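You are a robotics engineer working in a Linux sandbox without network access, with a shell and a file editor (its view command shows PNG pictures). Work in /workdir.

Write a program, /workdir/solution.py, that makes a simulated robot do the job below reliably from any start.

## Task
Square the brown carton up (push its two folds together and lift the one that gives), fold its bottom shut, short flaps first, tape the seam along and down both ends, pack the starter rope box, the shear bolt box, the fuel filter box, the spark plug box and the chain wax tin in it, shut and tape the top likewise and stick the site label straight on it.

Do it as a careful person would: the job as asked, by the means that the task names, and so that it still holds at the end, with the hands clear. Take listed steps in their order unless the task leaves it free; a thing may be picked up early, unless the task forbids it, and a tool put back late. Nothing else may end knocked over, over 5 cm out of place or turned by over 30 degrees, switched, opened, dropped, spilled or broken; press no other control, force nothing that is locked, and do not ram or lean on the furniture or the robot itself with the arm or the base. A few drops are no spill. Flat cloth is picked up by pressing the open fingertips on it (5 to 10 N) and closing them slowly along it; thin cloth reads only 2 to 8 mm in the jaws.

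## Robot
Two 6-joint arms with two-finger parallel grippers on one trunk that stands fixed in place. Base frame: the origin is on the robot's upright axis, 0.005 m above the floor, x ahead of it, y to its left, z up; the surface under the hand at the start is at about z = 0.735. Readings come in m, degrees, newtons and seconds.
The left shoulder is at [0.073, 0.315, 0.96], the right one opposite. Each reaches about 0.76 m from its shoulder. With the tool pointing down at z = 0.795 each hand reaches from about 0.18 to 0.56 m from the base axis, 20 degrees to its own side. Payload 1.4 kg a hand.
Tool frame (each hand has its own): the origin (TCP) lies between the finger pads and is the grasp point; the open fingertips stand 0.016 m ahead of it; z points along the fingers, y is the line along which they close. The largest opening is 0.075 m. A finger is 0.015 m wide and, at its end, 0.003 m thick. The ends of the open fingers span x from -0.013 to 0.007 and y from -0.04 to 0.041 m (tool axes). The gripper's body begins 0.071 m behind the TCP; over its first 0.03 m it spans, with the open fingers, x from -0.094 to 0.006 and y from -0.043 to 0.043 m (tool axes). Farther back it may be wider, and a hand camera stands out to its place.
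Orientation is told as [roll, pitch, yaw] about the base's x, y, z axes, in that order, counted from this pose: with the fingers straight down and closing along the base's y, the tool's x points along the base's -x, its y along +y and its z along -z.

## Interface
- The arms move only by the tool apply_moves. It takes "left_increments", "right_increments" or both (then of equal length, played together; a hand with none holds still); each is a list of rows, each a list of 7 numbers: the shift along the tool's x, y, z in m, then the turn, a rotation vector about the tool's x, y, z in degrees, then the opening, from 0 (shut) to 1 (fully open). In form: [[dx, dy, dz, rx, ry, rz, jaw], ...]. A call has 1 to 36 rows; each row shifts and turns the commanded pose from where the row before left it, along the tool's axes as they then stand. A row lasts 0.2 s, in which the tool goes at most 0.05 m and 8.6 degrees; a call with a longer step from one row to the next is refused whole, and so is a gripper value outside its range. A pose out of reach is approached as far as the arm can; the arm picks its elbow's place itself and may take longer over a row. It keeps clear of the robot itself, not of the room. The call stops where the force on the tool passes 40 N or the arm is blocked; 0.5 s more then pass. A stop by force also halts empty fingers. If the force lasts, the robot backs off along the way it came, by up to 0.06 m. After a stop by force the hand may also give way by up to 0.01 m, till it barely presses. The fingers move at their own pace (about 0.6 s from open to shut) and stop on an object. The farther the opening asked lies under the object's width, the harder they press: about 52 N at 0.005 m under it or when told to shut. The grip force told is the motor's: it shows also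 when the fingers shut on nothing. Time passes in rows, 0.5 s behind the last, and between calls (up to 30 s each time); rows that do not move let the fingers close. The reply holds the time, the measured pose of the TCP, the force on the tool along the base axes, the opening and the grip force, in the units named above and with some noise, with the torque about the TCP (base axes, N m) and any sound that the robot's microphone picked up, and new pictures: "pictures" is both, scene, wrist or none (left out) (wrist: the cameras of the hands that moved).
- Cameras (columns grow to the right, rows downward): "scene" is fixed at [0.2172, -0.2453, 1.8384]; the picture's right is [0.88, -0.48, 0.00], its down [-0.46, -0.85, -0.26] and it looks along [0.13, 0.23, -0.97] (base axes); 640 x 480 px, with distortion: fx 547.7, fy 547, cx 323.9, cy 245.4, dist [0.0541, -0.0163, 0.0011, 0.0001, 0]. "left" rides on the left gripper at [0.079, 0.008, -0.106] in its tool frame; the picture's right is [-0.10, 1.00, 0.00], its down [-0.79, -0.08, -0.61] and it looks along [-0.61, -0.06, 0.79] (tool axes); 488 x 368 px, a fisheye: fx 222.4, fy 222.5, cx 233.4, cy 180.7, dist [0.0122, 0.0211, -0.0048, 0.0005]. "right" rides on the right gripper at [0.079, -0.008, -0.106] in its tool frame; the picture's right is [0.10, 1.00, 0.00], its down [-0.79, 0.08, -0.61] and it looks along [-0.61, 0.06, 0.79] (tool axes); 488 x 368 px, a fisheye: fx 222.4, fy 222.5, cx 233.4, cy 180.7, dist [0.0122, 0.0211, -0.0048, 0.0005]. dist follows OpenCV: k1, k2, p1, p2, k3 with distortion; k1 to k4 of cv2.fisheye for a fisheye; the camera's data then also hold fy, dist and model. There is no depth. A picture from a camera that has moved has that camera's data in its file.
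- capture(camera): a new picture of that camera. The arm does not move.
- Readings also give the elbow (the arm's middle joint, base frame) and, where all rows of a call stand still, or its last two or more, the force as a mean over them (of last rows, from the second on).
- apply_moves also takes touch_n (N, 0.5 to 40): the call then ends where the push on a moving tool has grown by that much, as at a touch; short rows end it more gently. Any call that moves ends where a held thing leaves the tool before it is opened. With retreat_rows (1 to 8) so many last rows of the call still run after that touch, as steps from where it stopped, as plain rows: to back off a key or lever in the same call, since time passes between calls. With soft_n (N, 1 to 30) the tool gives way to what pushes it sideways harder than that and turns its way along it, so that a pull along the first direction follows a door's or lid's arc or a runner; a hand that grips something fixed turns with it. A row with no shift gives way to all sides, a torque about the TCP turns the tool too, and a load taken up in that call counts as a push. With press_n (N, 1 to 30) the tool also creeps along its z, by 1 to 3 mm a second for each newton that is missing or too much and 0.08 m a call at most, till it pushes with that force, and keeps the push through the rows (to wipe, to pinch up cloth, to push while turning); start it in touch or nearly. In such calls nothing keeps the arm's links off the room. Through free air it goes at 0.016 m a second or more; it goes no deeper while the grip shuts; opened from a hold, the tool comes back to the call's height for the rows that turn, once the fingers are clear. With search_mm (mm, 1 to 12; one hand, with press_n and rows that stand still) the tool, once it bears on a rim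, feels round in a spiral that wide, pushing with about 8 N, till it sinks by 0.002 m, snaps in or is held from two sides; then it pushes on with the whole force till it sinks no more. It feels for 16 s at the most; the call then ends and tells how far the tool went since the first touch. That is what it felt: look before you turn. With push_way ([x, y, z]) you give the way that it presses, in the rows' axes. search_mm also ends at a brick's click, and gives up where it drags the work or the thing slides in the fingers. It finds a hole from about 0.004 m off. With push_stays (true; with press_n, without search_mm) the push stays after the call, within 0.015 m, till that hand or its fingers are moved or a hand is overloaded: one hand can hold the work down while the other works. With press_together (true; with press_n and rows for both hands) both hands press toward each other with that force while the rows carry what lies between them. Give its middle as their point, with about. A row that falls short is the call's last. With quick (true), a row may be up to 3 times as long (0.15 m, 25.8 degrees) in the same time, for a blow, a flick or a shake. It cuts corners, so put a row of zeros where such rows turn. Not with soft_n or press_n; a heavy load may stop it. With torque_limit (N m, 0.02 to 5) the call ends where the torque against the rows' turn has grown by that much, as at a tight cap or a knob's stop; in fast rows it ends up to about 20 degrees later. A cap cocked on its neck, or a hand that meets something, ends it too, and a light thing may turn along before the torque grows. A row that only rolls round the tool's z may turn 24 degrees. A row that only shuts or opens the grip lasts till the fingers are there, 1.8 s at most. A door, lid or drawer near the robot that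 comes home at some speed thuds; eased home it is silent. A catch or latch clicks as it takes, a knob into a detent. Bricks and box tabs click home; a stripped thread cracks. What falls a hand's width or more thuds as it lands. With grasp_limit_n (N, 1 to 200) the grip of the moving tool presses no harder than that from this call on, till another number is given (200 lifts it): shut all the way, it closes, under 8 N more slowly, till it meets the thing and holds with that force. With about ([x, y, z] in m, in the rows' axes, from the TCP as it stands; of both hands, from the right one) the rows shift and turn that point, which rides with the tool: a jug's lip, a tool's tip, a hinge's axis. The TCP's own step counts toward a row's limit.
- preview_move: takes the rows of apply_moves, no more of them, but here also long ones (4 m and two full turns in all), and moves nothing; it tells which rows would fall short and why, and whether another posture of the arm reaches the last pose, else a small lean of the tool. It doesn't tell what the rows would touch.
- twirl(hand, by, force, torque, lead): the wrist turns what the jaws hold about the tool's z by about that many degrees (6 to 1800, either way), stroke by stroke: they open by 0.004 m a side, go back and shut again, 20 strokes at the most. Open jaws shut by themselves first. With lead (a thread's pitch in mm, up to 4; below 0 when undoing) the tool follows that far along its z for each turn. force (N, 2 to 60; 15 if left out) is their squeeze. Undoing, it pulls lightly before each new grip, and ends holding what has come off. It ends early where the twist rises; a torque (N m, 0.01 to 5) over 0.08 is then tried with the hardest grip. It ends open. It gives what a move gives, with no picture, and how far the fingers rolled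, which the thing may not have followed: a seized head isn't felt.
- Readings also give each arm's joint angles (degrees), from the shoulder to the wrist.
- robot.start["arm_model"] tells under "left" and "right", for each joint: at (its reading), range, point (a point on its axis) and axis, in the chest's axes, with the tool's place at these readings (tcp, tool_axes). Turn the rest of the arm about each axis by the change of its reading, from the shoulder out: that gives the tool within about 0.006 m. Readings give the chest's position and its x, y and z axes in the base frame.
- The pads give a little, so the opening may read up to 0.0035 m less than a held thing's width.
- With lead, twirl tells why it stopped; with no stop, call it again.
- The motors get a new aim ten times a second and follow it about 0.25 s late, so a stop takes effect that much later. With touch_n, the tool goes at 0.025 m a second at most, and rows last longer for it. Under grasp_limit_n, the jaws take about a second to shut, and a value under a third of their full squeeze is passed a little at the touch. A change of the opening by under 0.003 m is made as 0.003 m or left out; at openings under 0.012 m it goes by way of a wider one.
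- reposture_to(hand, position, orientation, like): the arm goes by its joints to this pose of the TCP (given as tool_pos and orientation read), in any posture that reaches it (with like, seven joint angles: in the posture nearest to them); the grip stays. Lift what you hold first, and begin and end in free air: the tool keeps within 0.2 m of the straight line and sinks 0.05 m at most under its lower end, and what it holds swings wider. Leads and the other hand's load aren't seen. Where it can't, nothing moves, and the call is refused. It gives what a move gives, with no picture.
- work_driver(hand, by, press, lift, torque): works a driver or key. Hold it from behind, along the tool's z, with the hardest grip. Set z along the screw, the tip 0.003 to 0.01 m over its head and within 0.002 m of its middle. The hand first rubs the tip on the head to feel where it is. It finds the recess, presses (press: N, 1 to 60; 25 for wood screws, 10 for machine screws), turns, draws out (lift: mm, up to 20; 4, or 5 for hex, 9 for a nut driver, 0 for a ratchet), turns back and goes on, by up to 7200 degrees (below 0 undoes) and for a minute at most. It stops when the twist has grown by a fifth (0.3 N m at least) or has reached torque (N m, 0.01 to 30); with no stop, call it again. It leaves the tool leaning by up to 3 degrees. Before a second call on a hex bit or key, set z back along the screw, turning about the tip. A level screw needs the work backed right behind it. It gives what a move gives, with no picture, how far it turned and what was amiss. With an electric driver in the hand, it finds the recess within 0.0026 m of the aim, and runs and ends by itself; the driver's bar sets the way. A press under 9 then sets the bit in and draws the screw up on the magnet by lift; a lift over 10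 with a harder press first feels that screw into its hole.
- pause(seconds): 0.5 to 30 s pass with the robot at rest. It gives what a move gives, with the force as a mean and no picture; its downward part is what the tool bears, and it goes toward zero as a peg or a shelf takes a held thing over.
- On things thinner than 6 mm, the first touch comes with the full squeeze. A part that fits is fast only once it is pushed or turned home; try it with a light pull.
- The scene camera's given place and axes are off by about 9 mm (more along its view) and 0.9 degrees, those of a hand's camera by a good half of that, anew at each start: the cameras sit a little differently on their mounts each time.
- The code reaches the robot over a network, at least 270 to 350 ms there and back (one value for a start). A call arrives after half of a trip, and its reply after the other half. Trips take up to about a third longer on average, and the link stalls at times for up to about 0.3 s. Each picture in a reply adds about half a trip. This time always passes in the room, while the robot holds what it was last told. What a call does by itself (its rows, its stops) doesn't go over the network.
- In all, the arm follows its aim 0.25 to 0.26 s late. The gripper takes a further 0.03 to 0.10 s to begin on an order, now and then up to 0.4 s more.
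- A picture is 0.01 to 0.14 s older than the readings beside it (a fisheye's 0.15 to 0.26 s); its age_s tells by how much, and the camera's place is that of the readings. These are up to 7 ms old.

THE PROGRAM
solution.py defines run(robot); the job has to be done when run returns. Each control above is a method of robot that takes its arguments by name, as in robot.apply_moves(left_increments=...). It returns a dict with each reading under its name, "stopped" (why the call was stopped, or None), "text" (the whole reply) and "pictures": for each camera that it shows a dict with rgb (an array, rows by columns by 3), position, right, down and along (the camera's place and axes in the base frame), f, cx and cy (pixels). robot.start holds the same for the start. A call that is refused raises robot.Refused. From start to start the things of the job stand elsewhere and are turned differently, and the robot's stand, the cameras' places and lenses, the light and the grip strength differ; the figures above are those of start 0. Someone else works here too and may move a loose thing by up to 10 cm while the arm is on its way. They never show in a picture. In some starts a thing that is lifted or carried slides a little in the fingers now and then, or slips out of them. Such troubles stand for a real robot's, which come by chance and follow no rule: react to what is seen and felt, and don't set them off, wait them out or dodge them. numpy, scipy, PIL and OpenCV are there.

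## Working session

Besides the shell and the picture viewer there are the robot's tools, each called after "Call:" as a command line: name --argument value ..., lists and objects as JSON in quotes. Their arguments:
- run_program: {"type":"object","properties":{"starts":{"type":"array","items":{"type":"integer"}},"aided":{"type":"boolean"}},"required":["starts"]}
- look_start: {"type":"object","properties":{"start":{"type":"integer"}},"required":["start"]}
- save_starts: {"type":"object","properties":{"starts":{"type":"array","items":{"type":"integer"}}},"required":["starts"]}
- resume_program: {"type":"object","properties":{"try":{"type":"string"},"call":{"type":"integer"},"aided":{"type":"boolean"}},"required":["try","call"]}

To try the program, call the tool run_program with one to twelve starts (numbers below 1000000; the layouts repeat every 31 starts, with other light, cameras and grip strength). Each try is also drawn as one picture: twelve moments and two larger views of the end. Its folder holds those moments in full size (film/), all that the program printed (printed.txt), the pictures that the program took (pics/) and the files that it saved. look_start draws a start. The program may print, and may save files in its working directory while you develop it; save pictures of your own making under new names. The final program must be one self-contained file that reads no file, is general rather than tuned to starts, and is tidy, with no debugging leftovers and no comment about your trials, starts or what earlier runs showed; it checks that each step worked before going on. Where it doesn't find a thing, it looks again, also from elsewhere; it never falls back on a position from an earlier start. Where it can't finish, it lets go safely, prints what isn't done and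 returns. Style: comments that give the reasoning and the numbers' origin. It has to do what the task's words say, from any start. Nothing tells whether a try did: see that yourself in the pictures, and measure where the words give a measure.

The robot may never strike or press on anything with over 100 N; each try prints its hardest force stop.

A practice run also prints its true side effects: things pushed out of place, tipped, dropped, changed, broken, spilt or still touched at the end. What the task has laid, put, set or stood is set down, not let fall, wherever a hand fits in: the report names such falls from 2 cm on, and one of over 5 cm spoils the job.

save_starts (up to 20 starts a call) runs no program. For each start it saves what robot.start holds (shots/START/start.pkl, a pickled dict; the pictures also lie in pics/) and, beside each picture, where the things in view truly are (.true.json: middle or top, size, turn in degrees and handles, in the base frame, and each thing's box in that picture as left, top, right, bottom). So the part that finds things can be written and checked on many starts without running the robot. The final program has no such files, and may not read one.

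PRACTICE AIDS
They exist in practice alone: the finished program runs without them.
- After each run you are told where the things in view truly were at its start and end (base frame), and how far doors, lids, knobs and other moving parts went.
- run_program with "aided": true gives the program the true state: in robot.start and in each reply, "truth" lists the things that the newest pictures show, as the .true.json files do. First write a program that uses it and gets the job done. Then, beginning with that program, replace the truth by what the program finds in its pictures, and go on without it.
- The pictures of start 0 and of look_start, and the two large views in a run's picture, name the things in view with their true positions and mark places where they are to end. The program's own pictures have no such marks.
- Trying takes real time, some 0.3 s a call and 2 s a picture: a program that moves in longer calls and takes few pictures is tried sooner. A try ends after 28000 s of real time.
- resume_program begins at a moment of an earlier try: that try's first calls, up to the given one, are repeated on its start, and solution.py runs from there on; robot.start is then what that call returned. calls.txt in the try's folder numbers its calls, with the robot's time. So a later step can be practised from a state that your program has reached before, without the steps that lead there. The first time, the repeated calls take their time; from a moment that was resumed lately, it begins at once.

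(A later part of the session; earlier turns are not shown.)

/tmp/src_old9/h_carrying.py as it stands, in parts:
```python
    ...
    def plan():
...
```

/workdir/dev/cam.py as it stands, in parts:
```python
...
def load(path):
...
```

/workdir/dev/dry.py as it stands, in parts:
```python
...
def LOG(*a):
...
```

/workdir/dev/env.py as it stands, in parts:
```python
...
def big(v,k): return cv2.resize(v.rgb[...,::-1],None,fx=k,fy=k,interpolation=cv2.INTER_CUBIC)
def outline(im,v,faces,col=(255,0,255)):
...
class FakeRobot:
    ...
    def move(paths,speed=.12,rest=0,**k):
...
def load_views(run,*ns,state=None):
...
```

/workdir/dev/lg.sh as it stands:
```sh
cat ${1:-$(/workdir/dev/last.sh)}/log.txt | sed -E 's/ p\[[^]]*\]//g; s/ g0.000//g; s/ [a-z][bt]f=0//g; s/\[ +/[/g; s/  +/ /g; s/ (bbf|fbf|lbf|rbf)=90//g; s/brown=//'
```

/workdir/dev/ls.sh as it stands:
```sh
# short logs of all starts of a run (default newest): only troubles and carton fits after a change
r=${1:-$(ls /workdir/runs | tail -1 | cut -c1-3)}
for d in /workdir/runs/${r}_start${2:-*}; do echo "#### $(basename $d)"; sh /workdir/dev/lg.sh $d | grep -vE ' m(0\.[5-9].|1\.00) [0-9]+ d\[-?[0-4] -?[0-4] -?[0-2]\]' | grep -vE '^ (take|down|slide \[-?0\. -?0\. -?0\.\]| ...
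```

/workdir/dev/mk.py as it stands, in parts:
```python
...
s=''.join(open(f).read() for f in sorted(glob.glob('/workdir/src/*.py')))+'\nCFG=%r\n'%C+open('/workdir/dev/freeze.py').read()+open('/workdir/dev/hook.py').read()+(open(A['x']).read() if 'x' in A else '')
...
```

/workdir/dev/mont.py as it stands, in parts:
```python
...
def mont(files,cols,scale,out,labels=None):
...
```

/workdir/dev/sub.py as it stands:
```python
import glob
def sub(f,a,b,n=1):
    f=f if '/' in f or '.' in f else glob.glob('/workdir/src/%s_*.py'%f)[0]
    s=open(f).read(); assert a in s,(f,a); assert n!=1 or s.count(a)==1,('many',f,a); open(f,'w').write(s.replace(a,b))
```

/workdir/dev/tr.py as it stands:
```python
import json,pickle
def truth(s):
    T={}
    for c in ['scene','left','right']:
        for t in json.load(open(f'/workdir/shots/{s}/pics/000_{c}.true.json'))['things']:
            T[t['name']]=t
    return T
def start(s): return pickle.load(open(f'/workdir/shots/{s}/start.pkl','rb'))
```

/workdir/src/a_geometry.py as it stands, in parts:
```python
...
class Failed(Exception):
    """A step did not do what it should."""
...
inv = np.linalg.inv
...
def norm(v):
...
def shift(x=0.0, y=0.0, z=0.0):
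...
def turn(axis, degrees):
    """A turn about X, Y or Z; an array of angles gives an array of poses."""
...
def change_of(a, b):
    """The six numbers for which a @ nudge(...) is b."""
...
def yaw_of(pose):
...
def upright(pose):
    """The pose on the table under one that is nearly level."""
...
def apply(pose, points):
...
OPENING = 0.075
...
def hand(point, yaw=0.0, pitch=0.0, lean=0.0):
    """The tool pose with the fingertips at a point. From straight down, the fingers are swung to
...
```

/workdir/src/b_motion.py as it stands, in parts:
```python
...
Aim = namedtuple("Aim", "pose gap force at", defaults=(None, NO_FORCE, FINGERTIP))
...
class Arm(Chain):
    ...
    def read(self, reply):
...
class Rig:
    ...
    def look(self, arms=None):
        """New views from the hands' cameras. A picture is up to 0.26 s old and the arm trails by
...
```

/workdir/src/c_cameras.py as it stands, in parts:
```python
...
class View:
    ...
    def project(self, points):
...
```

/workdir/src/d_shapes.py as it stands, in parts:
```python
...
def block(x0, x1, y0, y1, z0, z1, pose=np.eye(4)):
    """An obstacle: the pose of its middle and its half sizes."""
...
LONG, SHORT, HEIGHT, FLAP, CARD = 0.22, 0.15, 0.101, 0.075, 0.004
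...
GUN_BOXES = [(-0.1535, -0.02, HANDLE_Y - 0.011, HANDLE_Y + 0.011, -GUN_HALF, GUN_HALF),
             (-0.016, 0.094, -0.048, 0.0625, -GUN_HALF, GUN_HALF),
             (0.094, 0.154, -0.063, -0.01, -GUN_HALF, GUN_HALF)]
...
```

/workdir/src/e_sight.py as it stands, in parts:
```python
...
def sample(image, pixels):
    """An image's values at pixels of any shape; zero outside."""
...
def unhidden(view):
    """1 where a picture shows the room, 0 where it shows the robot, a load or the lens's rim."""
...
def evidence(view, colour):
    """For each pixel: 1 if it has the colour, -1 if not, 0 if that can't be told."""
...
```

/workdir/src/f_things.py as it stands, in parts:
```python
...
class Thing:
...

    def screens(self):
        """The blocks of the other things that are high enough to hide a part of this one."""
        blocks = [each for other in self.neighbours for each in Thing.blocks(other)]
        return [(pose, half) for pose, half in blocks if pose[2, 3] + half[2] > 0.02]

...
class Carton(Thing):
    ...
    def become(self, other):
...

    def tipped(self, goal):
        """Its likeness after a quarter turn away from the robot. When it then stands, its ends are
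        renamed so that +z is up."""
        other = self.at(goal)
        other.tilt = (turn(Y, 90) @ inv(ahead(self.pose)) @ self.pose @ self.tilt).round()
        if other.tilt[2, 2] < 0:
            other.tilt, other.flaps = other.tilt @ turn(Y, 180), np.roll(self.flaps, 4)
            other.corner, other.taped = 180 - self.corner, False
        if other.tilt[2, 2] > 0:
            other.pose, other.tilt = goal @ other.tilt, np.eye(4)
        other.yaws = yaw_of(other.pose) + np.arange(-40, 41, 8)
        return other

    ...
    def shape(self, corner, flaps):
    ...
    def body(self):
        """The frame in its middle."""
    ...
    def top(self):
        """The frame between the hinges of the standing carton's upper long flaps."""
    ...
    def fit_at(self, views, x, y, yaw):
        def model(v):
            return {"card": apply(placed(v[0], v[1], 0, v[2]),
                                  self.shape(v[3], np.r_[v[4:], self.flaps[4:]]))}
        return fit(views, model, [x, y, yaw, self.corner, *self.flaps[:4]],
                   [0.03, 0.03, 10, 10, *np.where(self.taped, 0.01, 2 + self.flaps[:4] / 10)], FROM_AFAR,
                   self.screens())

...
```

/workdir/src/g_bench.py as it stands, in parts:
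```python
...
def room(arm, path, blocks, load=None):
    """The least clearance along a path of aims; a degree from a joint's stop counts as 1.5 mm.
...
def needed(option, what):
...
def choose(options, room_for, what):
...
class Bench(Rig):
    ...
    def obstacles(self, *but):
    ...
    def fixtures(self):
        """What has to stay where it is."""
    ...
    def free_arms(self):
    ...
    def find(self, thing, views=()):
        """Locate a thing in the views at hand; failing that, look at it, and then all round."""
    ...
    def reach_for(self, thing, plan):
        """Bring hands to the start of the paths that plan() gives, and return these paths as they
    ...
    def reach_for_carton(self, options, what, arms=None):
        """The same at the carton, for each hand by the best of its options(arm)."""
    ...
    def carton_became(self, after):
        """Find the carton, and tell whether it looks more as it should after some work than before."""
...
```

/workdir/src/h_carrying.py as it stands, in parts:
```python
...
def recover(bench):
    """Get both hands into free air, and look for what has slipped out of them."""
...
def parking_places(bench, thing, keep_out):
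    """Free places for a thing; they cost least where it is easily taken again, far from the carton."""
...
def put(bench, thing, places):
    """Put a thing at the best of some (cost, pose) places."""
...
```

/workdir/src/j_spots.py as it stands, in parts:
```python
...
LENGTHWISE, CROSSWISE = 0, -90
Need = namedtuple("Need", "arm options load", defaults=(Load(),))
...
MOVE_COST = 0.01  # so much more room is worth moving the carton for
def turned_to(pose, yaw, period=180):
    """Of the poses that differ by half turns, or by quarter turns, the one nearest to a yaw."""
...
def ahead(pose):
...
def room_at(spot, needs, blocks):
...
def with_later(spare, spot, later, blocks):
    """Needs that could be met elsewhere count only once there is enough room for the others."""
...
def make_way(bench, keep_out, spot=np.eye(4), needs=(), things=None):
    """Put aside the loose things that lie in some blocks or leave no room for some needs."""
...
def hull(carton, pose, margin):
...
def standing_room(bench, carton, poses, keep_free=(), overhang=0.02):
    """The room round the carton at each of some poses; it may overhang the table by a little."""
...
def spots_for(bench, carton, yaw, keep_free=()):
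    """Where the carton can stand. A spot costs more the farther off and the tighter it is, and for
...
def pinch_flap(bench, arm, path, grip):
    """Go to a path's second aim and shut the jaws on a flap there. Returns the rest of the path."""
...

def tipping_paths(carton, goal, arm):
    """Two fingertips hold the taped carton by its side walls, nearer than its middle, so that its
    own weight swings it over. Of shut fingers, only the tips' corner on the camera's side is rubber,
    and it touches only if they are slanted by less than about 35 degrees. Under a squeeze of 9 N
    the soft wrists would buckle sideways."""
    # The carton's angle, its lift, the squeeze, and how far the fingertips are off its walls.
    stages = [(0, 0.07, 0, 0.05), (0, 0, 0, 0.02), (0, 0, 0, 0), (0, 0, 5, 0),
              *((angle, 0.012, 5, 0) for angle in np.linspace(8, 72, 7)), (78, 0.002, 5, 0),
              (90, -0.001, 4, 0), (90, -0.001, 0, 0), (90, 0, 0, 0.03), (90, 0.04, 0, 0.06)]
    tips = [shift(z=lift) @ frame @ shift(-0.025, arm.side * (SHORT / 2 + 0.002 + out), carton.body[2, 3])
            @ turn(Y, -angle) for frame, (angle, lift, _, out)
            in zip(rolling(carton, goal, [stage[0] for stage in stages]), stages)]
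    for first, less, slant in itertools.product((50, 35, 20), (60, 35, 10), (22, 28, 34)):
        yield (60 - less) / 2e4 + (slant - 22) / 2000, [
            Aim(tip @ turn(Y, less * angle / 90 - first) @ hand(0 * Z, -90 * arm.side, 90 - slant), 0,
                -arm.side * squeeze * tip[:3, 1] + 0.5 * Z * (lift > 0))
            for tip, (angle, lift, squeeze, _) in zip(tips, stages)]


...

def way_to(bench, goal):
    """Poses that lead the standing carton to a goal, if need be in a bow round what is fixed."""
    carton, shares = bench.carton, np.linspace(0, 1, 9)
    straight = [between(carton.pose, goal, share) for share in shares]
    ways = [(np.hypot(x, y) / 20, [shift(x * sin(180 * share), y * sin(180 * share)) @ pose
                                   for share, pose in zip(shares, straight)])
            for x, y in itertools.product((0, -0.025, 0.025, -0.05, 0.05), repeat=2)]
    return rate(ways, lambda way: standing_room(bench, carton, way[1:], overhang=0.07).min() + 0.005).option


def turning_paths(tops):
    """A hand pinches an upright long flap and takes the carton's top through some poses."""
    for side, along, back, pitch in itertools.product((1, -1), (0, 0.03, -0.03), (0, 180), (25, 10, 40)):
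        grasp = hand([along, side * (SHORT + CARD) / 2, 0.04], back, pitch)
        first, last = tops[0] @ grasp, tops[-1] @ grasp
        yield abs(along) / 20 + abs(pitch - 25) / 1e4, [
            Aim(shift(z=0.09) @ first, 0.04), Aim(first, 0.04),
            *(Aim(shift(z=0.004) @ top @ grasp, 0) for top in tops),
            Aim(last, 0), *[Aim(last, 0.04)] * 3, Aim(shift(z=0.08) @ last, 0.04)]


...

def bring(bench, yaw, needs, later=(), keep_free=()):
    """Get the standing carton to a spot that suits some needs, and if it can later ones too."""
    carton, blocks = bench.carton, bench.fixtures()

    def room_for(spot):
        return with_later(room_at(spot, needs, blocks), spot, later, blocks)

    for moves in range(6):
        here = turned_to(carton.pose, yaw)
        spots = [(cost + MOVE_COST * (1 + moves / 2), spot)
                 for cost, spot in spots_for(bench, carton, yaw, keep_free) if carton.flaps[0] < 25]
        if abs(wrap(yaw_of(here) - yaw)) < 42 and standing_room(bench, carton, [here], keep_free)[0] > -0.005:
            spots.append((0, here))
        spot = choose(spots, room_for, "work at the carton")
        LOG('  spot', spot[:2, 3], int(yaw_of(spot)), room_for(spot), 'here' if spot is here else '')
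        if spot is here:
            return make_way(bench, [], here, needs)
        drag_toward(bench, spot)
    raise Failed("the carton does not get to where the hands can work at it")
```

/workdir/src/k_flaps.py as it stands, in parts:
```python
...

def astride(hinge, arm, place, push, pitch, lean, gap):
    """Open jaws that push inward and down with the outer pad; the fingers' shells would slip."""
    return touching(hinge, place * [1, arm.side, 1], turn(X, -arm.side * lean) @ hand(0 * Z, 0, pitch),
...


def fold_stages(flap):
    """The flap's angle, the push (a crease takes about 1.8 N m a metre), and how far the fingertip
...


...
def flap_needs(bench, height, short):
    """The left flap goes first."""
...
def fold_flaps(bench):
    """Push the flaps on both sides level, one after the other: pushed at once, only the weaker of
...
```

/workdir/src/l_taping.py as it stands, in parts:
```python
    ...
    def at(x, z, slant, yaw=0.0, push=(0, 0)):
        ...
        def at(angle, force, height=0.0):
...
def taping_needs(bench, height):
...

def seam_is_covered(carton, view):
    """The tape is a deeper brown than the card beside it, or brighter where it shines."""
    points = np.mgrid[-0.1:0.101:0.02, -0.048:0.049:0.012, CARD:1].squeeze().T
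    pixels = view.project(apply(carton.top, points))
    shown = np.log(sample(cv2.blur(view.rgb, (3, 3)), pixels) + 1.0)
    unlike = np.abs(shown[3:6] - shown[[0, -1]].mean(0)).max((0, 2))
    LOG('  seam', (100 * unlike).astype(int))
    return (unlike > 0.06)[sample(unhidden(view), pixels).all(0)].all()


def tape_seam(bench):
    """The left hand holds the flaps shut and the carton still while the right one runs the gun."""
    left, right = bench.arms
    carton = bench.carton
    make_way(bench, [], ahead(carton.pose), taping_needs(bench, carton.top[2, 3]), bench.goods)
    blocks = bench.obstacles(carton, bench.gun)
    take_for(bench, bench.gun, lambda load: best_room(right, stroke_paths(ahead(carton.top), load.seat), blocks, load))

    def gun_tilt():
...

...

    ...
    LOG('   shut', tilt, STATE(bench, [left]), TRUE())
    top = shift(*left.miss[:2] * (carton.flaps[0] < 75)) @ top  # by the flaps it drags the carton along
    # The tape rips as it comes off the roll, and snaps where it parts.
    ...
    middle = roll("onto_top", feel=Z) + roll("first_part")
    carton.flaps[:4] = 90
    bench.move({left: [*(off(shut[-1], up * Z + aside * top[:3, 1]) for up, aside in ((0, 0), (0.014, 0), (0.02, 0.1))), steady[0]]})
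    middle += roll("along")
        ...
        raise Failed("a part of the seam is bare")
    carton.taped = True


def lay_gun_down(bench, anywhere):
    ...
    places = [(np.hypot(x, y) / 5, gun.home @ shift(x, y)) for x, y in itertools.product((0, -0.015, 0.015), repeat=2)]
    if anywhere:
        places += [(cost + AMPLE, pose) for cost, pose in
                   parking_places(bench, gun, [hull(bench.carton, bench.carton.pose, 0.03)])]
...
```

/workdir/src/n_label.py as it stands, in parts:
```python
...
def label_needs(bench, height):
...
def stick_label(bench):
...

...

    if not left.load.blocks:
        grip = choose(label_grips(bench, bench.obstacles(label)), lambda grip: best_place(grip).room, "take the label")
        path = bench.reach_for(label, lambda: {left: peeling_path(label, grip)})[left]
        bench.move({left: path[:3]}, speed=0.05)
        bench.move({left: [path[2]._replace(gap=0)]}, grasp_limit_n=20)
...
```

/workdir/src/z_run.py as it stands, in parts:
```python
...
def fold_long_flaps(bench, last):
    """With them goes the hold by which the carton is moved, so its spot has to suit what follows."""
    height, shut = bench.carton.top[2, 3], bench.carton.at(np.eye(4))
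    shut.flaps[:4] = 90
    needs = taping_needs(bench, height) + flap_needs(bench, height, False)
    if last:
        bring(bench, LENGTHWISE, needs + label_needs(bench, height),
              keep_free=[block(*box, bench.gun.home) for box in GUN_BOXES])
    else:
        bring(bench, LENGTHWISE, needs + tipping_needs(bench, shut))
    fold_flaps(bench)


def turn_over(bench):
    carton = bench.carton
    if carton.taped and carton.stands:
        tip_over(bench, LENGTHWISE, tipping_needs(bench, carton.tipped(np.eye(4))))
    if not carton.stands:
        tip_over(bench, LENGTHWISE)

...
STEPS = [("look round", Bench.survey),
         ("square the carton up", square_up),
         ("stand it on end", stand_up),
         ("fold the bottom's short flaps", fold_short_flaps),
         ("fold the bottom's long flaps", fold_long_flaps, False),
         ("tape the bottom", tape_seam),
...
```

```bash
cd /workdir; cat > /tmp/e.py <<'E'
exec(open('/workdir/dev/sub.py').read())
def cut(f,a,b,new):
    f=glob.glob('/workdir/src/%s_*.py'%f)[0];s=open(f).read();i=s.index(a);j=s.index(b,i+1) if b else len(s);old=s[i:j];open(f,'w').write(s[:i]+new+s[j:]);return old
astride=cut('k','def astride','def fold_stages','')
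cut('j','def tipping_paths','def way_to',astride+'''def clasping_paths(frames, arm):
    """Both hands hold the carton between their outer pads, just under its upper edges, and take the
    point between them through some frames. Under a squeeze of 9 N the soft wrists would buckle."""
    # How far the pads are out and up from where they hold, and the squeeze.
    closing = [(0.012, 0.06, 0), (0.012, 0, 0), (0, 0, 0)]
    stages = [*((frames[0], *stage) for stage in closing), *((frame, 0, 0, 5) for frame in frames),
              *((frames[-1], *stage) for stage in closing[::-1])]
    for pitch, lean in itertools.product((15, 28, 3, 40), (48, 57)):
        yield abs(pitch - 15) / 1e4 + (lean - 48) / 3000, [
            astride(frame, arm, np.array([0, SHORT / 2 + CARD + out, up]), (squeeze, -0.1 * squeeze), pitch, lean, OPENING)
            for frame, out, up, squeeze in stages]


def tipping_paths(carton, goal, arm):
    """Lifted by its near upper corner, the standing carton swings under that by its own weight.
    It is then let down over the edge that is lowest."""
    corner = np.array([-LONG / 2 - CARD + 0.022, 0, carton.top[2, 3] + CARD - 0.022])
    start, edge = ahead(carton.pose) @ shift(*corner), goal @ shift(-carton.body[2, 3])
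    return clasping_paths([start, start, *(
        edge @ shift(*apply(turn(Y, angle), corner - (LONG / 2 + CARD) * X) + lift * Z)
        for angle, lift in ((54, 0.004), (63, 0.002), (72, 0), (81, 0), (90, -0.002), (90, -0.002)))], arm)


def tipping_needs(bench, carton, goal=None):
    """What each hand has to do to tip the carton, about where it is or toward a goal."""
    paths_for = tipping_paths if carton.stands else raising_paths
    return [Need(arm, list(paths_for(carton, ahead(carton.pose if goal is None else goal), arm)))
            for arm in bench.arms]


def tip_over(bench, yaw, later=()):
    """Roll the carton a quarter turn away from the robot: both hands lay it down, one raises it."""
    carton, blocks = bench.carton, bench.fixtures()
    tipped = carton.tipped(ahead(carton.pose))
    raising = tipping_needs(bench, tipped.at(np.eye(4)))

    def needs_for(spot, arms):
        return [need for need in tipping_needs(bench, carton, spot) if need.arm in arms]

    def room_for(plan):
        spare = room_at(np.eye(4), needs_for(*plan), blocks)
        if spare > 0 and carton.stands:
            return min(spare, max(room_at(plan[0], [need], blocks) for need in raising))
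        return with_later(spare, plan[0], later, blocks)

    plans = [(cost + abs(change[5]) / 1e4, (spot, arms)) for cost, spot in spots_for(bench, tipped, yaw)
             for change in [change_of(ahead(carton.pose), ahead(spot))] if norm(change[:2]) < 0.16 and abs(change[5]) < 25
             for arms in ([bench.arms] if carton.stands else zip(bench.arms))]
    spot, arms = choose(plans, room_for, "tip the carton")
    LOG('  tip', spot[:2, 3], int(yaw_of(spot)), [arm.name for arm in arms], room_for((spot, arms)))
    make_way(bench, [hull(carton, carton.pose, 0), hull(tipped, spot, 0.025)], needs=needs_for(spot, arms))
    paths = bench.reach_for_carton(lambda arm: needs_for(spot, [arm])[0].options, "tip the carton", arms)
    if not carton.stands:
        paths = {arm: pinch_flap(bench, arm, path, 10) for arm, path in paths.items()}
    try:
        bench.move(paths, speed=0.07)
    except Failed as trouble:
        print(f"While tipping the carton, {trouble}.")
        recover(bench)
    if not bench.carton_became(carton.tipped(ahead(spot))):
        raise Failed("the carton did not tip over")


''')
sub('z','''        tip_over(bench, LENGTHWISE, tipping_needs(bench, carton.tipped(np.eye(4))))''','''        tip_over(bench, LENGTHWISE)''')
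cut('l','def seam_is_covered','def tape_seam','''def seam_is_covered(carton, view):
    """The tape is a much deeper brown than the card beside it. Where it shines that fades little by
    little; at a gap it ends at once."""
    points = [[(x, y, CARD) for x in np.linspace(-0.1, 0.1, 11)] for y in (-0.048, -0.012, 0.012, 0.048)]
    pixels = view.project(apply(carton.top, points))
    blue = np.log(sample(cv2.blur(view.rgb[..., 2], (3, 3)), pixels) + 1.0)
    deeper = (blue[[0, 3]].mean(0) - blue[1:3].min(0))[sample(unhidden(view), pixels).all(0)]
    LOG('  seam', (100 * deeper).astype(int))
    return (np.abs(deeper) > 0.3).any() and (np.abs(np.diff(deeper)) < 0.45).all()


''')
E
python3 /tmp/e.py; cat >> dev/sub.py <<'E'
def cut(f,a,b,new):
    f=glob.glob('/workdir/src/%s_*.py'%f)[0];s=open(f).read();i=s.index(a);j=s.index(b,i+1) if b else len(s);old=s[i:j];open(f,'w').write(s[:i]+new+s[j:]);return old
E
V=1 python3 dev/dry.py 106_20:7 8;  V=1 python3 dev/dry.py 106_29:5,106_7:5 8 | grep -E 'tip|FAIL|calls|apart'; python3 dev/mk.py from=106_20:7 dbg=0
```

```text
# 106_20:7
        tip [ 0.42  -0.125] 0 ['left', 'right'] 0.015
        became 1 1
        tip [ 0.42  -0.125] 0 ['right'] 0.015
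        became 1 1
7:3s(0.42 -0.12 180)
7:3s(0.42 -0.12 180) calls 10 secs 39
        tip [ 0.44 -0.05] 12 ['left', 'right'] 0.015
        tip [ 0.44 -0.05] 12 ['left'] 0.015
5:3s 6:1s 7:3s(0.44 -0.05 -168) calls 32 secs 115
        tip [ 0.42  -0.125] 0 ['left', 'right'] 0.015
        tip [ 0.42  -0.125] 0 ['right'] 0.015
5:2s 6:1s 7:3s(0.42 -0.12 180) calls 32 secs 114
resume 106_start20 120
```

Call:
resume_program --try "106_start20" --call 120 --aided true

```text
start 20: the program ran to its end; ended at 607 s after 66 calls; force stops 0; side effects: none; picture: runs/109_start20/film.png
truly, at the start (base frame, m): brown carton middle [0.407, -0.016, 0.738], turned -91.0 degrees; starter rope box middle [0.445, 0.27, 0.748], turned 92.0 degrees; brown carton inside top [0.363, -0.015, 0.815], turned -91.0 degrees; shear bolt box middle [0.314, 0.344, 0.751], turned -160.0 degrees; fuel filter box middle [0.381, 0.162, 0.755], turned -12.0 degrees; spark plug box middle [0.392, 0.389, 0.749], turned 100.0 degrees; chain wax tin middle [0.289, -0.526, 0.754], turned -5.0 degrees; site label middle [0.517, 0.196, 0.811], turned -91.0 degrees; brown carton back bottom flap middle [0.315, -0.164, 0.747], turned to 0.0 degrees (shut 90.0, open 0.0); brown carton front bottom flap middle [0.319, -0.014, 0.738], turned to 0.0 degrees (shut 90.0, open 0.0); brown carton back wall middle [0.404, -0.166, 0.747], turned to 178.0 degrees (shut 90.0, open 0.0); brown carton left bottom flap middle [0.323, 0.021, 0.744], turned to 0.0 degrees (shut 90.0, open 0.0); brown carton left wall middle [0.408, 0.019, 0.744], turned to 2.0 degrees (shut 90.0, open 0.0); brown carton back top flap middle [0.493, -0.168, 0.747], turned to 0.0 degrees (shut 90.0, open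 0.0); brown carton front top flap middle [0.496, -0.018, 0.738], turned to 0.0 degrees (shut 90.0, open 0.0); brown carton left top flap middle [0.493, 0.017, 0.744], turned to 0.0 degrees (shut 90.0, open 0.0)
truly, at the end (base frame, m): brown carton middle [0.248, -0.042, 0.789], turned 92.0 degrees; starter rope box middle [0.473, 0.454, 0.748], turned 21.0 degrees; brown carton inside top [0.325, -0.039, 0.744], turned 92.0 degrees; shear bolt box middle [0.314, 0.344, 0.751], turned -160.0 degrees; fuel filter box middle [0.52, 0.369, 0.755], turned 9.0 degrees; spark plug box middle [0.392, 0.389, 0.749], turned 100.0 degrees; chain wax tin middle [0.289, -0.526, 0.754], turned -5.0 degrees; site label middle [0.517, 0.196, 0.811], turned -91.0 degrees; brown carton back top flap middle [0.402, -0.039, 0.877], turned to -0.5 degrees (shut 90.0, open 0.0); brown carton right top flap middle [0.321, 0.071, 0.874], turned to 0.3 degrees (shut 90.0, open 0.0); brown carton left top flap middle [0.329, -0.152, 0.874], turned to 1.1 degrees (shut 90.0, open 0.0); brown carton front top flap middle [0.249, -0.042, 0.877], turned to 1.0 degrees (shut 90.0, open 0.0); brown carton back wall middle [0.402, -0.039, 0.789], turned to 88.7 degrees (shut 90.0, open 0.0); brown carton right wall middle [0.321, 0.071, 0.789], turned to 91.3 degrees (shut 90.0, open 0.0); brown carton left wall middle [0.329, -0.152, 0.789], turned to 91.3 degrees (shut 90.0, open 0.0); brown carton back bottom flap middle [0.364, -0.041, 0.738], turned to 90.5 degrees (shut 90.0, open 0.0)
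truly, parts that move: brown carton back bottom flap turns from 90 (shut) to 0 (open) degrees: 0 at the start, 0 to 90.5 on the way, 90.5 at the end; brown carton front bottom flap turns from 90 (shut) to 0 (open) degrees: 0 at the start, 0 to 90.7 on the way, 90.6 at the end; brown carton back wall turns from 90 (shut) to 0 (open) degrees: 178 at the start, 88.7 to 178 on the way, 88.7 at the end; brown carton left bottom flap turns from 90 (shut) to 0 (open) degrees: 0 at the start, 0 to 95.3 on the way, 93.8 at the end; brown carton left wall turns from 90 (shut) to 0 (open) degrees: 2 at the start, 2 to 91.3 on the way, 91.3 at the end; brown carton back top flap turns from 90 (shut) to 0 (open) degrees: 0 at the start, -0.5 to 0.9 on the way, -0.5 at the end; brown carton front top flap turns from 90 (shut) to 0 (open) degrees: 0 at the start, 0 to 2 on the way, 1 at the end; brown carton left top flap turns from 90 (shut) to 0 (open) degrees: 0 at the start, 0 to 1.3 on the way, 1.1 at the end
Once more, since there is no room to take the starter rope box.
Once more, since there is no room to take the starter rope box.
Once more, since there is no room to take the starter rope box.
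FAIL there is no room to take the starter rope box
```

```bash
cd /workdir; sh dev/ls.sh
```

```text
#### 109_start20
== 7 #120
 tip [0.42 -0.125] 0 ['left', 'right'] 0.015
 fit #122 [0.458 -0.121] [182 90 82 90 96 90] m0.85 1291 d[1 0 3] rbf=98
 became 0.8358 0.4081
 fit #126 [0.418 -0.13 ] [5 90 82 90 96 90] m0.84 1448 d[-2 -5 5] rbf=97
 tip [0.42 -0.125] 0 ['right'] 0.015
 became 0.4779 0.4025
 fit #134 [0.421 -0.12 ] [176 91 0 2 0 1] m0.47 1384 d[1 5 -4] lbf=93 lw=91
== 8 #134
 spot [0.32 -0.025] -90 0.015 
 fit #137 [0.424 -0.129] [180 90 9 2 2 1] m0.58 1274 d[2 -8 4] lw=91
 fit #141 [0.32 -0.029] [-87 93 13 2 3 1] m0.60 992 d[4 10 -1] lw=91
 regrasp starter rope
 FAILED #150 there is no room to take the starter rope
 regrasp starter rope
 FAILED #161 there is no room to take the starter rope
 regrasp starter rope
 FAILED #172 there is no room to take the starter rope
 regrasp starter rope
 FAILED #183 there is no room to take the starter rope
needed:1165 <- <lambda>:1487 <- reach_for:1375 <- take:1486 <- take_for:1579 <- pack:2293 <- <lambda>:2441 <- persist:1442 <- run:2545
```

```bash
cd /workdir; cat dev/ovl.py; cat > /tmp/t.py <<'E'
exec(open('/workdir/dev/env.py').read())
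b,V=load_views('109_20',134,state='state08');ims=[]
for v in V:
    im=big(v,1);outline(im,v,apply(b.carton.pose,b.carton.faces));ims+=[im[::-1,::-1].copy(),cv2.cvtColor(np.uint8(127+127*evidence(v,'card'))[::-1,::-1].copy(),cv2.COLOR_GRAY2BGR)]
mont(ims,4,.8,'/workdir/v/a.png',['']*4)
E
python3 /tmp/t.py
```

```text
# ovl.py RUN_START state thing n1,n2 : overlay believed thing on views + evidence
exec(open('/workdir/dev/env.py').read())
ims=[]
for a in zip(*[iter(sys.argv[1:])]*4):
  b,V=load_views(a[0],*map(int,a[3].split(',')),state=a[1]);t=[t for t in b.things if a[2] in t.name][0]
  for v in V:
    im=big(v,1);e=evidence(v,t.colour);e=cv2.cvtColor(np.uint8(127+127*e),cv2.COLOR_GRAY2BGR)
    for i in (im,e):
        if t.pose is not None: outline(i,v,apply(t.pose,t.faces))
        ims.append(np.ascontiguousarray(i[::-1,::-1]))
mont(ims,min(4,len(ims)),.8,'/workdir/v/a.png')
```

View /workdir/v/a.png

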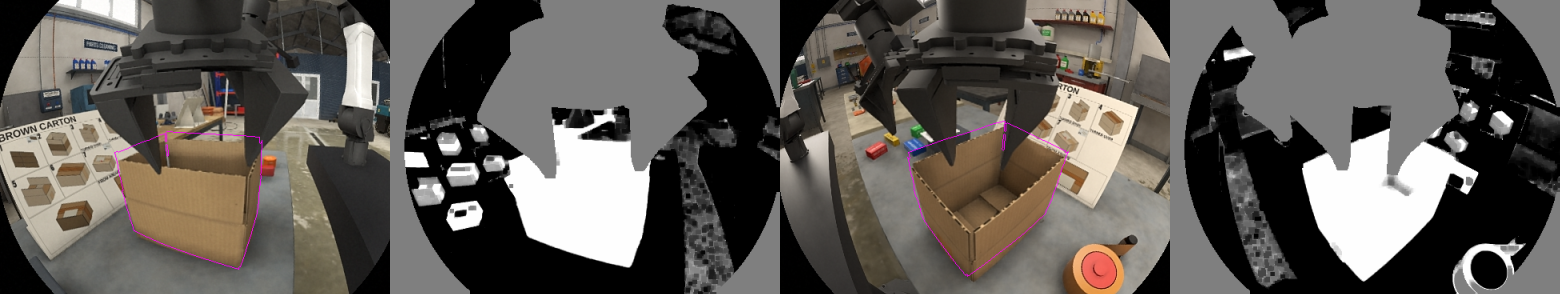

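```bash
cd /workdir; cat > /tmp/e.py <<'E'
exec(open('/workdir/dev/sub.py').read())
sub('l','''    carton.flaps[:4] = 90
''','''    if "rip" in middle:
        carton.become(carton.shut())
''')
sub('l','''    carton.taped = True
''','')
sub('l','* (carton.flaps[0] < 75))','* (not carton.taped))')
sub('f','''    def tipped(self''','''    def shut(self):
        """Its likeness with the upper flaps taped down."""
        other = self.at(self.pose)
        other.corner, other.flaps[:4], other.taped = 90.0, 90, True
        return other

    def tipped(self''')
sub('f','''[0.03, 0.03, 10, 10, *np''','''[0.03, 0.03, 10, 10 if self.flaps.max() < 80 else 0.5, *np''')
cut('j','def turning_paths','def bring','''def turning_paths(tops, sides):
    """A hand pinches an upright long flap and takes the carton's top through some poses."""
    for side, along, back, pitch in itertools.product(sides, (0, 0.03, -0.03), (0, 180), (25, 10, 40)):
        grasp = hand([along, side * (SHORT + CARD) / 2, 0.04], back, pitch)
        first, last = tops[0] @ grasp, tops[-1] @ grasp
        yield abs(along) / 20 + abs(pitch - 25) / 1e4, [
            Aim(shift(z=0.09) @ first, 0.04), Aim(first, 0.04),
            *(Aim(shift(z=0.004) @ top @ grasp, 0) for top in tops),
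            Aim(last, 0), *[Aim(last, 0.04)] * 3, Aim(shift(z=0.08) @ last, 0.04)]


def drag_toward(bench, goal, sides):
    """Take the standing carton by a long flap, as far toward a goal as one grasp will go."""
    carton = bench.carton
    ways = list(filter(None, (way_to(bench, goal @ turn(Z, half)) for half in (0, 180))))

    def best(blocks):
        options = [(cost + abs(change_of(way[0], way[-1])[5]) / 1e4 + extra, (arm, path, way[:count]))
                   for way in ways for count, extra in ((9, 0), (7, 0.01), (5, 0.011), (3, 0.02))
                   for cost, path in turning_paths([pose @ shift(z=carton.top[2, 3])
                                                    for pose in [carton.pose, *way[1:count]]], sides)
                   for arm in bench.free_arms()]
        return choose(options, lambda option: room(*option[:2], blocks), "turn the carton")

    arm, path, way = best(bench.fixtures())
    ways = [way]
    make_way(bench, [hull(carton, pose, 0.01) for pose in way[1:]] + [hull(carton, goal, 0.02)])
    (arm, path), = bench.reach_for(carton, lambda: dict([best(bench.obstacles(carton))[:2]])).items()
    rest = pinch_flap(bench, arm, path, 30)
    try:
        bench.move({arm: rest}, speed=0.08)
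    finally:
        carton.pose = upright(arm.pose @ inv(path[1].pose) @ carton.pose)
    bench.find(carton, bench.look())


def lift_to(bench, goal):
    """Once its long flaps are folded, both hands carry the carton."""
    carton = bench.carton
    way = needed(way_to(bench, turned_to(goal, yaw_of(carton.pose))), "carry the carton")
    make_way(bench, [hull(carton, pose, 0.015) for pose in way[1:]])
    bench.move(bench.reach_for_carton(
        lambda arm: clasping_paths([ahead(pose) @ shift(z=carton.top[2, 3] - 0.014)
                                    for pose in [carton.pose, *way[1:]]], arm), "carry the carton"), speed=0.06)
    carton.pose = way[-1]
    bench.find(carton, bench.look())


''')
sub('j','''        spots = [(cost + MOVE_COST * (1 + moves / 2), spot)
                 for cost, spot in spots_for(bench, carton, yaw, keep_free) if carton.flaps[0] < 25]''','''        spots = [(cost + MOVE_COST * (1 + moves / 2), spot) for cost, spot in spots_for(bench, carton, yaw, keep_free)]''')
sub('j','''        drag_toward(bench, spot)
''','''        for thing in filter(None, [arm.load.thing for arm in bench.arms]):
            put(bench, thing, parking_places(bench, thing, [hull(carton, spot, 0.03)]))
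        sides = [side for side in (1, -1) if carton.flaps[1 + side] < 25]
        if sides:
            drag_toward(bench, spot, sides)
        else:
            lift_to(bench, spot)
''')
sub('z','''    """With them goes the hold by which the carton is moved, so its spot has to suit what follows."""
    height, shut = bench.carton.top[2, 3], bench.carton.at(np.eye(4))
    shut.flaps[:4] = 90
    needs = taping_needs(bench, height) + flap_needs(bench, height, False)
    if last:
        bring(bench, LENGTHWISE, needs + label_needs(bench, height),
              keep_free=[block(*box, bench.gun.home) for box in GUN_BOXES])
    else:
        bring(bench, LENGTHWISE, needs + tipping_needs(bench, shut))
    fold_flaps(bench)
''','''    """At a spot that suits the taping too, and if it can what comes after that."""
    height = bench.carton.top[2, 3]
    bring(bench, LENGTHWISE, taping_needs(bench, height) + flap_needs(bench, height, False),
          label_needs(bench, height) if last else tipping_needs(bench, bench.carton.at(np.eye(4)).shut()),
          bench.gun.blocks_at_home() * last)
    fold_flaps(bench)
''')
sub('z','''    if carton.taped and carton.stands:
''','''    if carton.taped and carton.stands:
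        bring(bench, LENGTHWISE, tipping_needs(bench, carton.at(np.eye(4))))
''')
sub('f','''    def screens(self):''','''    def blocks_at_home(self):
        return [] if self.home is None else [block(*box, self.home) for box in self.boxes]

    def screens(self):''')
sub('l','''    make_way(bench, [], ahead(carton.pose), taping_needs(bench, carton.top[2, 3]), bench.goods)
''','''    needs = taping_needs(bench, carton.top[2, 3])
    if room_at(ahead(carton.pose), needs, bench.fixtures()) <= 0:
        bring(bench, LENGTHWISE, needs)
    make_way(bench, [], ahead(carton.pose), needs, bench.goods)
''')
sub('l','''    if anywhere:
''','''    if not anywhere and standing_room(bench, bench.carton, [bench.carton.pose], gun.blocks_at_home())[0] < -0.015:
        bring(bench, LENGTHWISE, [], label_needs(bench, bench.carton.top[2, 3]), gun.blocks_at_home())
    if anywhere:
''')
sub('n','''    if not left.load.blocks:
''','''    if not left.load.blocks:
        bench.loose = []  # the gun is back in its place
        bring(bench, LENGTHWISE, label_needs(bench, carton.top[2, 3]))
''')
E
python3 /tmp/e.py; cat > dev/x_b.py <<'E'
_to=turn_over
def _t(b): b.carton.taped and b.carton.stands and b.carton.become(b.carton.shut());_to(b)
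STEPS[7]=(STEPS[7][0],_t)
E
python3 dev/dry.py 106_29:5 & python3 dev/dry.py 106_7:5; wait;  python3 dev/mk.py from=106_20:7 dbg=0 x=dev/x_b.py
```

```text
# 106_7:5
        regrasp starter rope box
5:2s 6:1s 7:4s(0.42 -0.12 180) 8:6s(0.40 -0.03 -114) 9:6s 10:4s 11:4s 12:14s 13:3s 14:3s(0.42 -0.05 -161) 15:2s 16:2s 17:2s 18:0s calls 156 secs 589
# 106_29:5
        park spark plug box
5:3s 6:2s 7:4s(0.44 -0.05 -168) 8:6s(0.34 0.02 -90) 9:4s 10:4s 11:4s 12:14s 13:2s 14:4s(0.42 -0.05 -161) 15:4s 16:1s 17:3s 18:0s calls 156 secs 594
resume 106_start20 120
```

Call:
resume_program --try "106_start20" --call 120 --aided true

```text
start 20: the program ran to its end; ended at 1099 s after 175 calls; force stops 0; side effects: none; picture: runs/110_start20/film.png
truly, at the start (base frame, m): brown carton middle [0.407, -0.016, 0.738], turned -91.0 degrees; starter rope box middle [0.445, 0.27, 0.748], turned 92.0 degrees; brown carton inside top [0.363, -0.015, 0.815], turned -91.0 degrees; shear bolt box middle [0.314, 0.344, 0.751], turned -160.0 degrees; fuel filter box middle [0.381, 0.162, 0.755], turned -12.0 degrees; spark plug box middle [0.392, 0.389, 0.749], turned 100.0 degrees; chain wax tin middle [0.289, -0.526, 0.754], turned -5.0 degrees; site label middle [0.517, 0.196, 0.811], turned -91.0 degrees; brown carton back bottom flap middle [0.315, -0.164, 0.747], turned to 0.0 degrees (shut 90.0, open 0.0); brown carton front bottom flap middle [0.319, -0.014, 0.738], turned to 0.0 degrees (shut 90.0, open 0.0); brown carton back wall middle [0.404, -0.166, 0.747], turned to 178.0 degrees (shut 90.0, open 0.0); brown carton left bottom flap middle [0.323, 0.021, 0.744], turned to 0.0 degrees (shut 90.0, open 0.0); brown carton left wall middle [0.408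, 0.019, 0.744], turned to 2.0 degrees (shut 90.0, open 0.0); brown carton back top flap middle [0.493, -0.168, 0.747], turned to 0.0 degrees (shut 90.0, open 0.0); brown carton front top flap middle [0.496, -0.018, 0.738], turned to 0.0 degrees (shut 90.0, open 0.0); brown carton left top flap middle [0.493, 0.017, 0.744], turned to 0.0 degrees (shut 90.0, open 0.0)
truly, at the end (base frame, m): brown carton middle [0.366, 0.048, 0.789], turned 26.0 degrees; brown carton inside top [0.399, -0.02, 0.744], turned 26.0 degrees; site label middle [0.439, -0.002, 0.841], turned -64.0 degrees; brown carton back top flap middle [0.413, -0.057, 0.839], turned to 90.4 degrees (shut 90.0, open 0.0); brown carton left top flap middle [0.332, -0.054, 0.833], turned to 93.6 degrees (shut 90.0, open 0.0); brown carton back wall middle [0.43, -0.091, 0.789], turned to 88.8 degrees (shut 90.0, open 0.0); red tape gun middle [0.421, -0.381, 0.765], turned 4.0 degrees; label feeder middle [0.543, 0.196, 0.774], turned -91.0 degrees; brown carton front top flap middle [0.382, 0.014, 0.839], turned to 90.4 degrees (shut 90.0, open 0.0); brown carton right top flap middle [0.464, 0.012, 0.833], turned to 93.4 degrees (shut 90.0, open 0.0); brown carton left wall middle [0.297, -0.07, 0.789], turned to 91.2 degrees (shut 90.0, open 0.0); brown carton right wall middle [0.498, 0.028, 0.789], turned to 91.2 degrees (shut 90.0, open 0.0); brown carton back bottom flap middle [0.413, -0.057, 0.738], turned to 90.0 degrees (shut 90.0, open 0.0); brown carton left bottom flap middle [0.332, -0.054, 0.742], turned to 89.7 degrees (shut 90.0, open 0.0); leaflet middle [0.749, -0.099, 0.869], turned -91.0 degrees
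truly, parts that move: brown carton back bottom flap turns from 90 (shut) to 0 (open) degrees: 0 at the start, 0 to 90.5 on the way, 90 at the end; brown carton front bottom flap turns from 90 (shut) to 0 (open) degrees: 0 at the start, 0 to 90.7 on the way, 90 at the end; brown carton back wall turns from 90 (shut) to 0 (open) degrees: 178 at the start, 88.7 to 178 on the way, 88.8 at the end; brown carton left bottom flap turns from 90 (shut) to 0 (open) degrees: 0 at the start, 0 to 95.3 on the way, 89.7 at the end; brown carton left wall turns from 90 (shut) to 0 (open) degrees: 2 at the start, 2 to 91.3 on the way, 91.2 at the end; brown carton back top flap turns from 90 (shut) to 0 (open) degrees: 0 at the start, -1.1 to 90.5 on the way, 90.4 at the end; brown carton front top flap turns from 90 (shut) to 0 (open) degrees: 0 at the start, 0 to 90.5 on the way, 90.4 at the end; brown carton left top flap turns from 90 (shut) to 0 (open) degrees: 0 at the start, 0 to 157.2 on the way, 93.6 at the end
```

```bash
cd /workdir; sh dev/ls.sh
```

```text
#### 110_start20
== 7 #120
 tip [0.44 -0.125] 0 ['left', 'right'] 0.015
 fit #122 [0.457 -0.121] [182 90 90 90 90 90] m0.82 1112 d[0 -1 3] rbf=98
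 became 0.8329 0.4366
 fit #126 [0.439 -0.13 ] [5 90 90 90 90 90] m0.83 1405 d[-1 -5 5] rbf=97
 tip [0.44 -0.125] 0 ['right'] 0.015
 became 0.8666 0.4543
== 8 #134
 spot [0.32 -0.025] -90 0.015 
 gauge #151 starter rope [-0.753 2.903 -0.722] 1 196.9 [1.437 2.107 3.371]
rope[0 42 20] y2 t1;
== 9 #153
 gauge #162 shear bolt [-0.035 2.087 0.073] 1 187.2 [1.864 2.429 4.371]
rope[0 42 16] y2 t0; bolt[3 42 43] y1 t0;
== 10 #164
 gauge #173 fuel filter [-1.598 2.294 -0.024] 1 174 [1.977 2.163 4.287]
rope[1 42 16] y1 t0; bolt[5 42 43] y0 t0; filter[14 -44 21] y-1 t3;
== 11 #175
 gauge #186 spark plug [-0.221 1.53 -0.145] 1 138.8 [1.982 2.971 4.14 ]
rope[1 42 16] y1 t0; bolt[5 42 43] y0 t0; filter[14 -44 21] y-1 t3; plug[0 -6 17] y1 t0;
== 12 #188
 gauge #197 chain wax tin [0.79 0.303 1.122] 1 185.1 [2.519 2.087 5.156]
rope[1 42 16] y1 t0; bolt[5 42 43] y0 t0; filter[14 -44 21] y-1 t4; plug[0 -6 17] y1 t0; wax[-7 -11 54] y38 t15;
== 13 #199
 folded |l e[-4 2 0] 1d F[1 -2 4] g36 |r e[-1 0 -2] 1d F[-1 0 0] g49 lw=91 rtf=85
 stands -0.9855257
 folded |l e[-5 1 1] 1d F[-1 0 0] g75 |r e[2 2 1] 1d F[0 0 7] g36 ltf=85 lw=91 rbf=89 rtf=49
 stands -0.85908324
 folded |l e[-5 7 2] 2d F[-1 -1 2] g0 |r e[-4 -8 -2] 2d F[-2 1 2] g0 ltf=157 lw=91 rbf=89 rtf=156
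== 14 #223
 spot [0.4 -0.025] 24 0.015 
 fit #230 [0.394 -0.021] [-154 88 5 94 -2 115] m0.93 1414 d[-6 4 2] ltf=93 lw=91 rtf=93
 folded |l e[-2 2 -3] 1d F[1 -1 6] g35 |r e[2 1 0] 0d F[1 1 0] g49 ftf=89 ltf=93 lw=91 rtf=93
 stands -0.98928386
 folded |l e[-3 2 -1] 1d F[0 0 1] g75 |r e[-2 0 -5] 1d F[1 1 10] g34 btf=90 ftf=51 ltf=93 lw=91 rtf=93
 stands -0.9155147
== 15 #244
 gauge #253 tape gun [2.234 0.855 3.008] 0.5528 279.8 [1.034 1.444 0.546]
 shut (12, 43, 8) |l e[-3 0 -3] 1d F[1 -1 18] g41 btf=90 ftf=90 lbf=89 ltf=93 lw=91 rtf=93
 start 1 False |r e[2 5 -2] 1d F[9 4 -4] g22
 far_wall 1 False |r e[-1 1 -4] 1d F[7 2 -2] g21
 onto_top 1 False |r e[-2 3 -5] 1d F[3 1 2] g21
 first_part 1 False |r e[13 5 1] 2d F[5 2 7] g21
 along 4 False |r e[3 1 2] 1d F[2 -1 5] g21
 round_edge 1 False |r e[-3 -1 -3] 1d F[-5 -1 -4] g21
 near_wall 1 False |r e[-2 5 3] 1d F[-5 -3 -3] g21
 cut 0 True |r e[0 1 -1] 1d F[1 0 -6] g21
 seam [72 74 81 86 84 81 77 79 85 84 90]
== 16 #267
== 17 #271
 fit #273 label [0.509 0.204] [-2] m0.77 157 d[-2 7 0] 
 label Fit(values=array([0.001, 0.004, -0.597]), match=np.float64(0.6852944414193078), shown=np.float64(421.8308132418849), doubt=array([0.001, 0.001, 1.184])) -0.1672 {'name': 'site label', 'centre': [0.439, -0.002, 0.841], 'size
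== 18 #294
== END #295 t=1099
```

View /workdir/runs/110_start20/film.png

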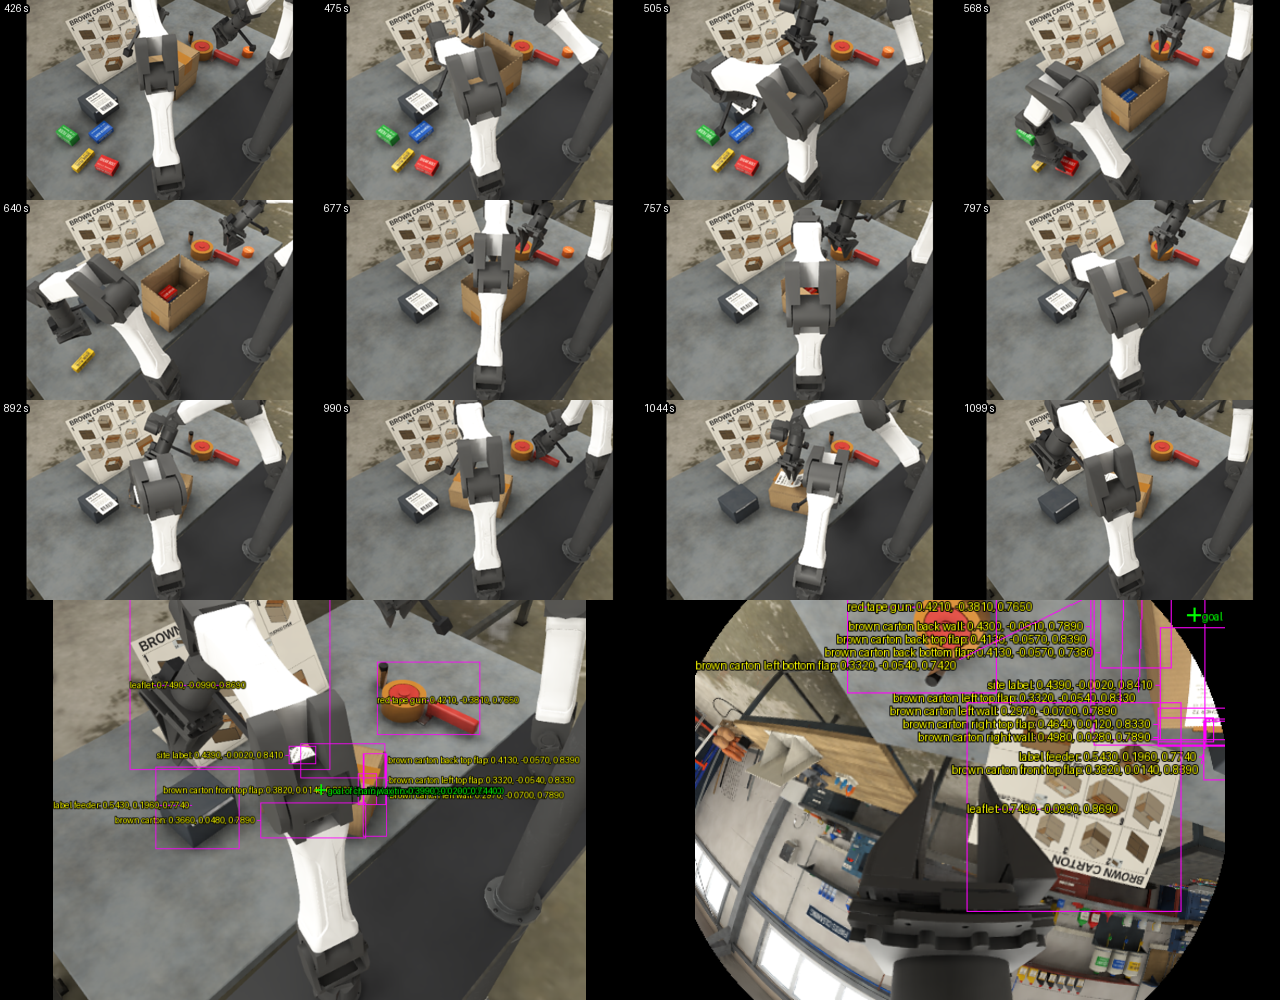

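```bash
cd /workdir; cat > /tmp/t.py <<'E'
exec(open('/workdir/dev/env.py').read())
d='/workdir/runs/110_start20'
ns=sorted({int(f[:3]) for f in os.listdir(d+'/views')})
b,V=load_views('110_20',*ns,state='state18')
F=b.leaflet.pose@turn(Y,-62);g=np.dstack(np.meshgrid(np.arange(.22,-.22,-.0006),np.arange(.31,-.01,-.0006)));P=apply(F,np.dstack([g[...,1],g[...,0],0*g[...,0]]))
def sc(v):
    p=v.project(P[::20,::20]);return sample(unhidden(v),p)[:,20:].mean()**3*cv2.contourArea(cv2.convexHull(np.float32(p[:,20:].reshape(-1,2))))
v=max(V,key=sc);a=sample(v.rgb,v.project(P))[...,::-1]
top=ahead(b.carton.top);g=np.dstack(np.meshgrid(np.arange(-.14,.14,.0006),np.arange(.08,-.08,-.0006)));Q=apply(top,np.dstack([g,np.full(g.shape[:2],CARD)]))
c=np.vstack([sample(v.rgb,v.project(Q))[...,::-1] for v in V[-2:]]);h=min(len(a),len(c));cv2.imwrite('/workdir/v/a.png',np.hstack([a[:h],c[:h]]))
E
python3 /tmp/t.py
```

```text
(no output)
```

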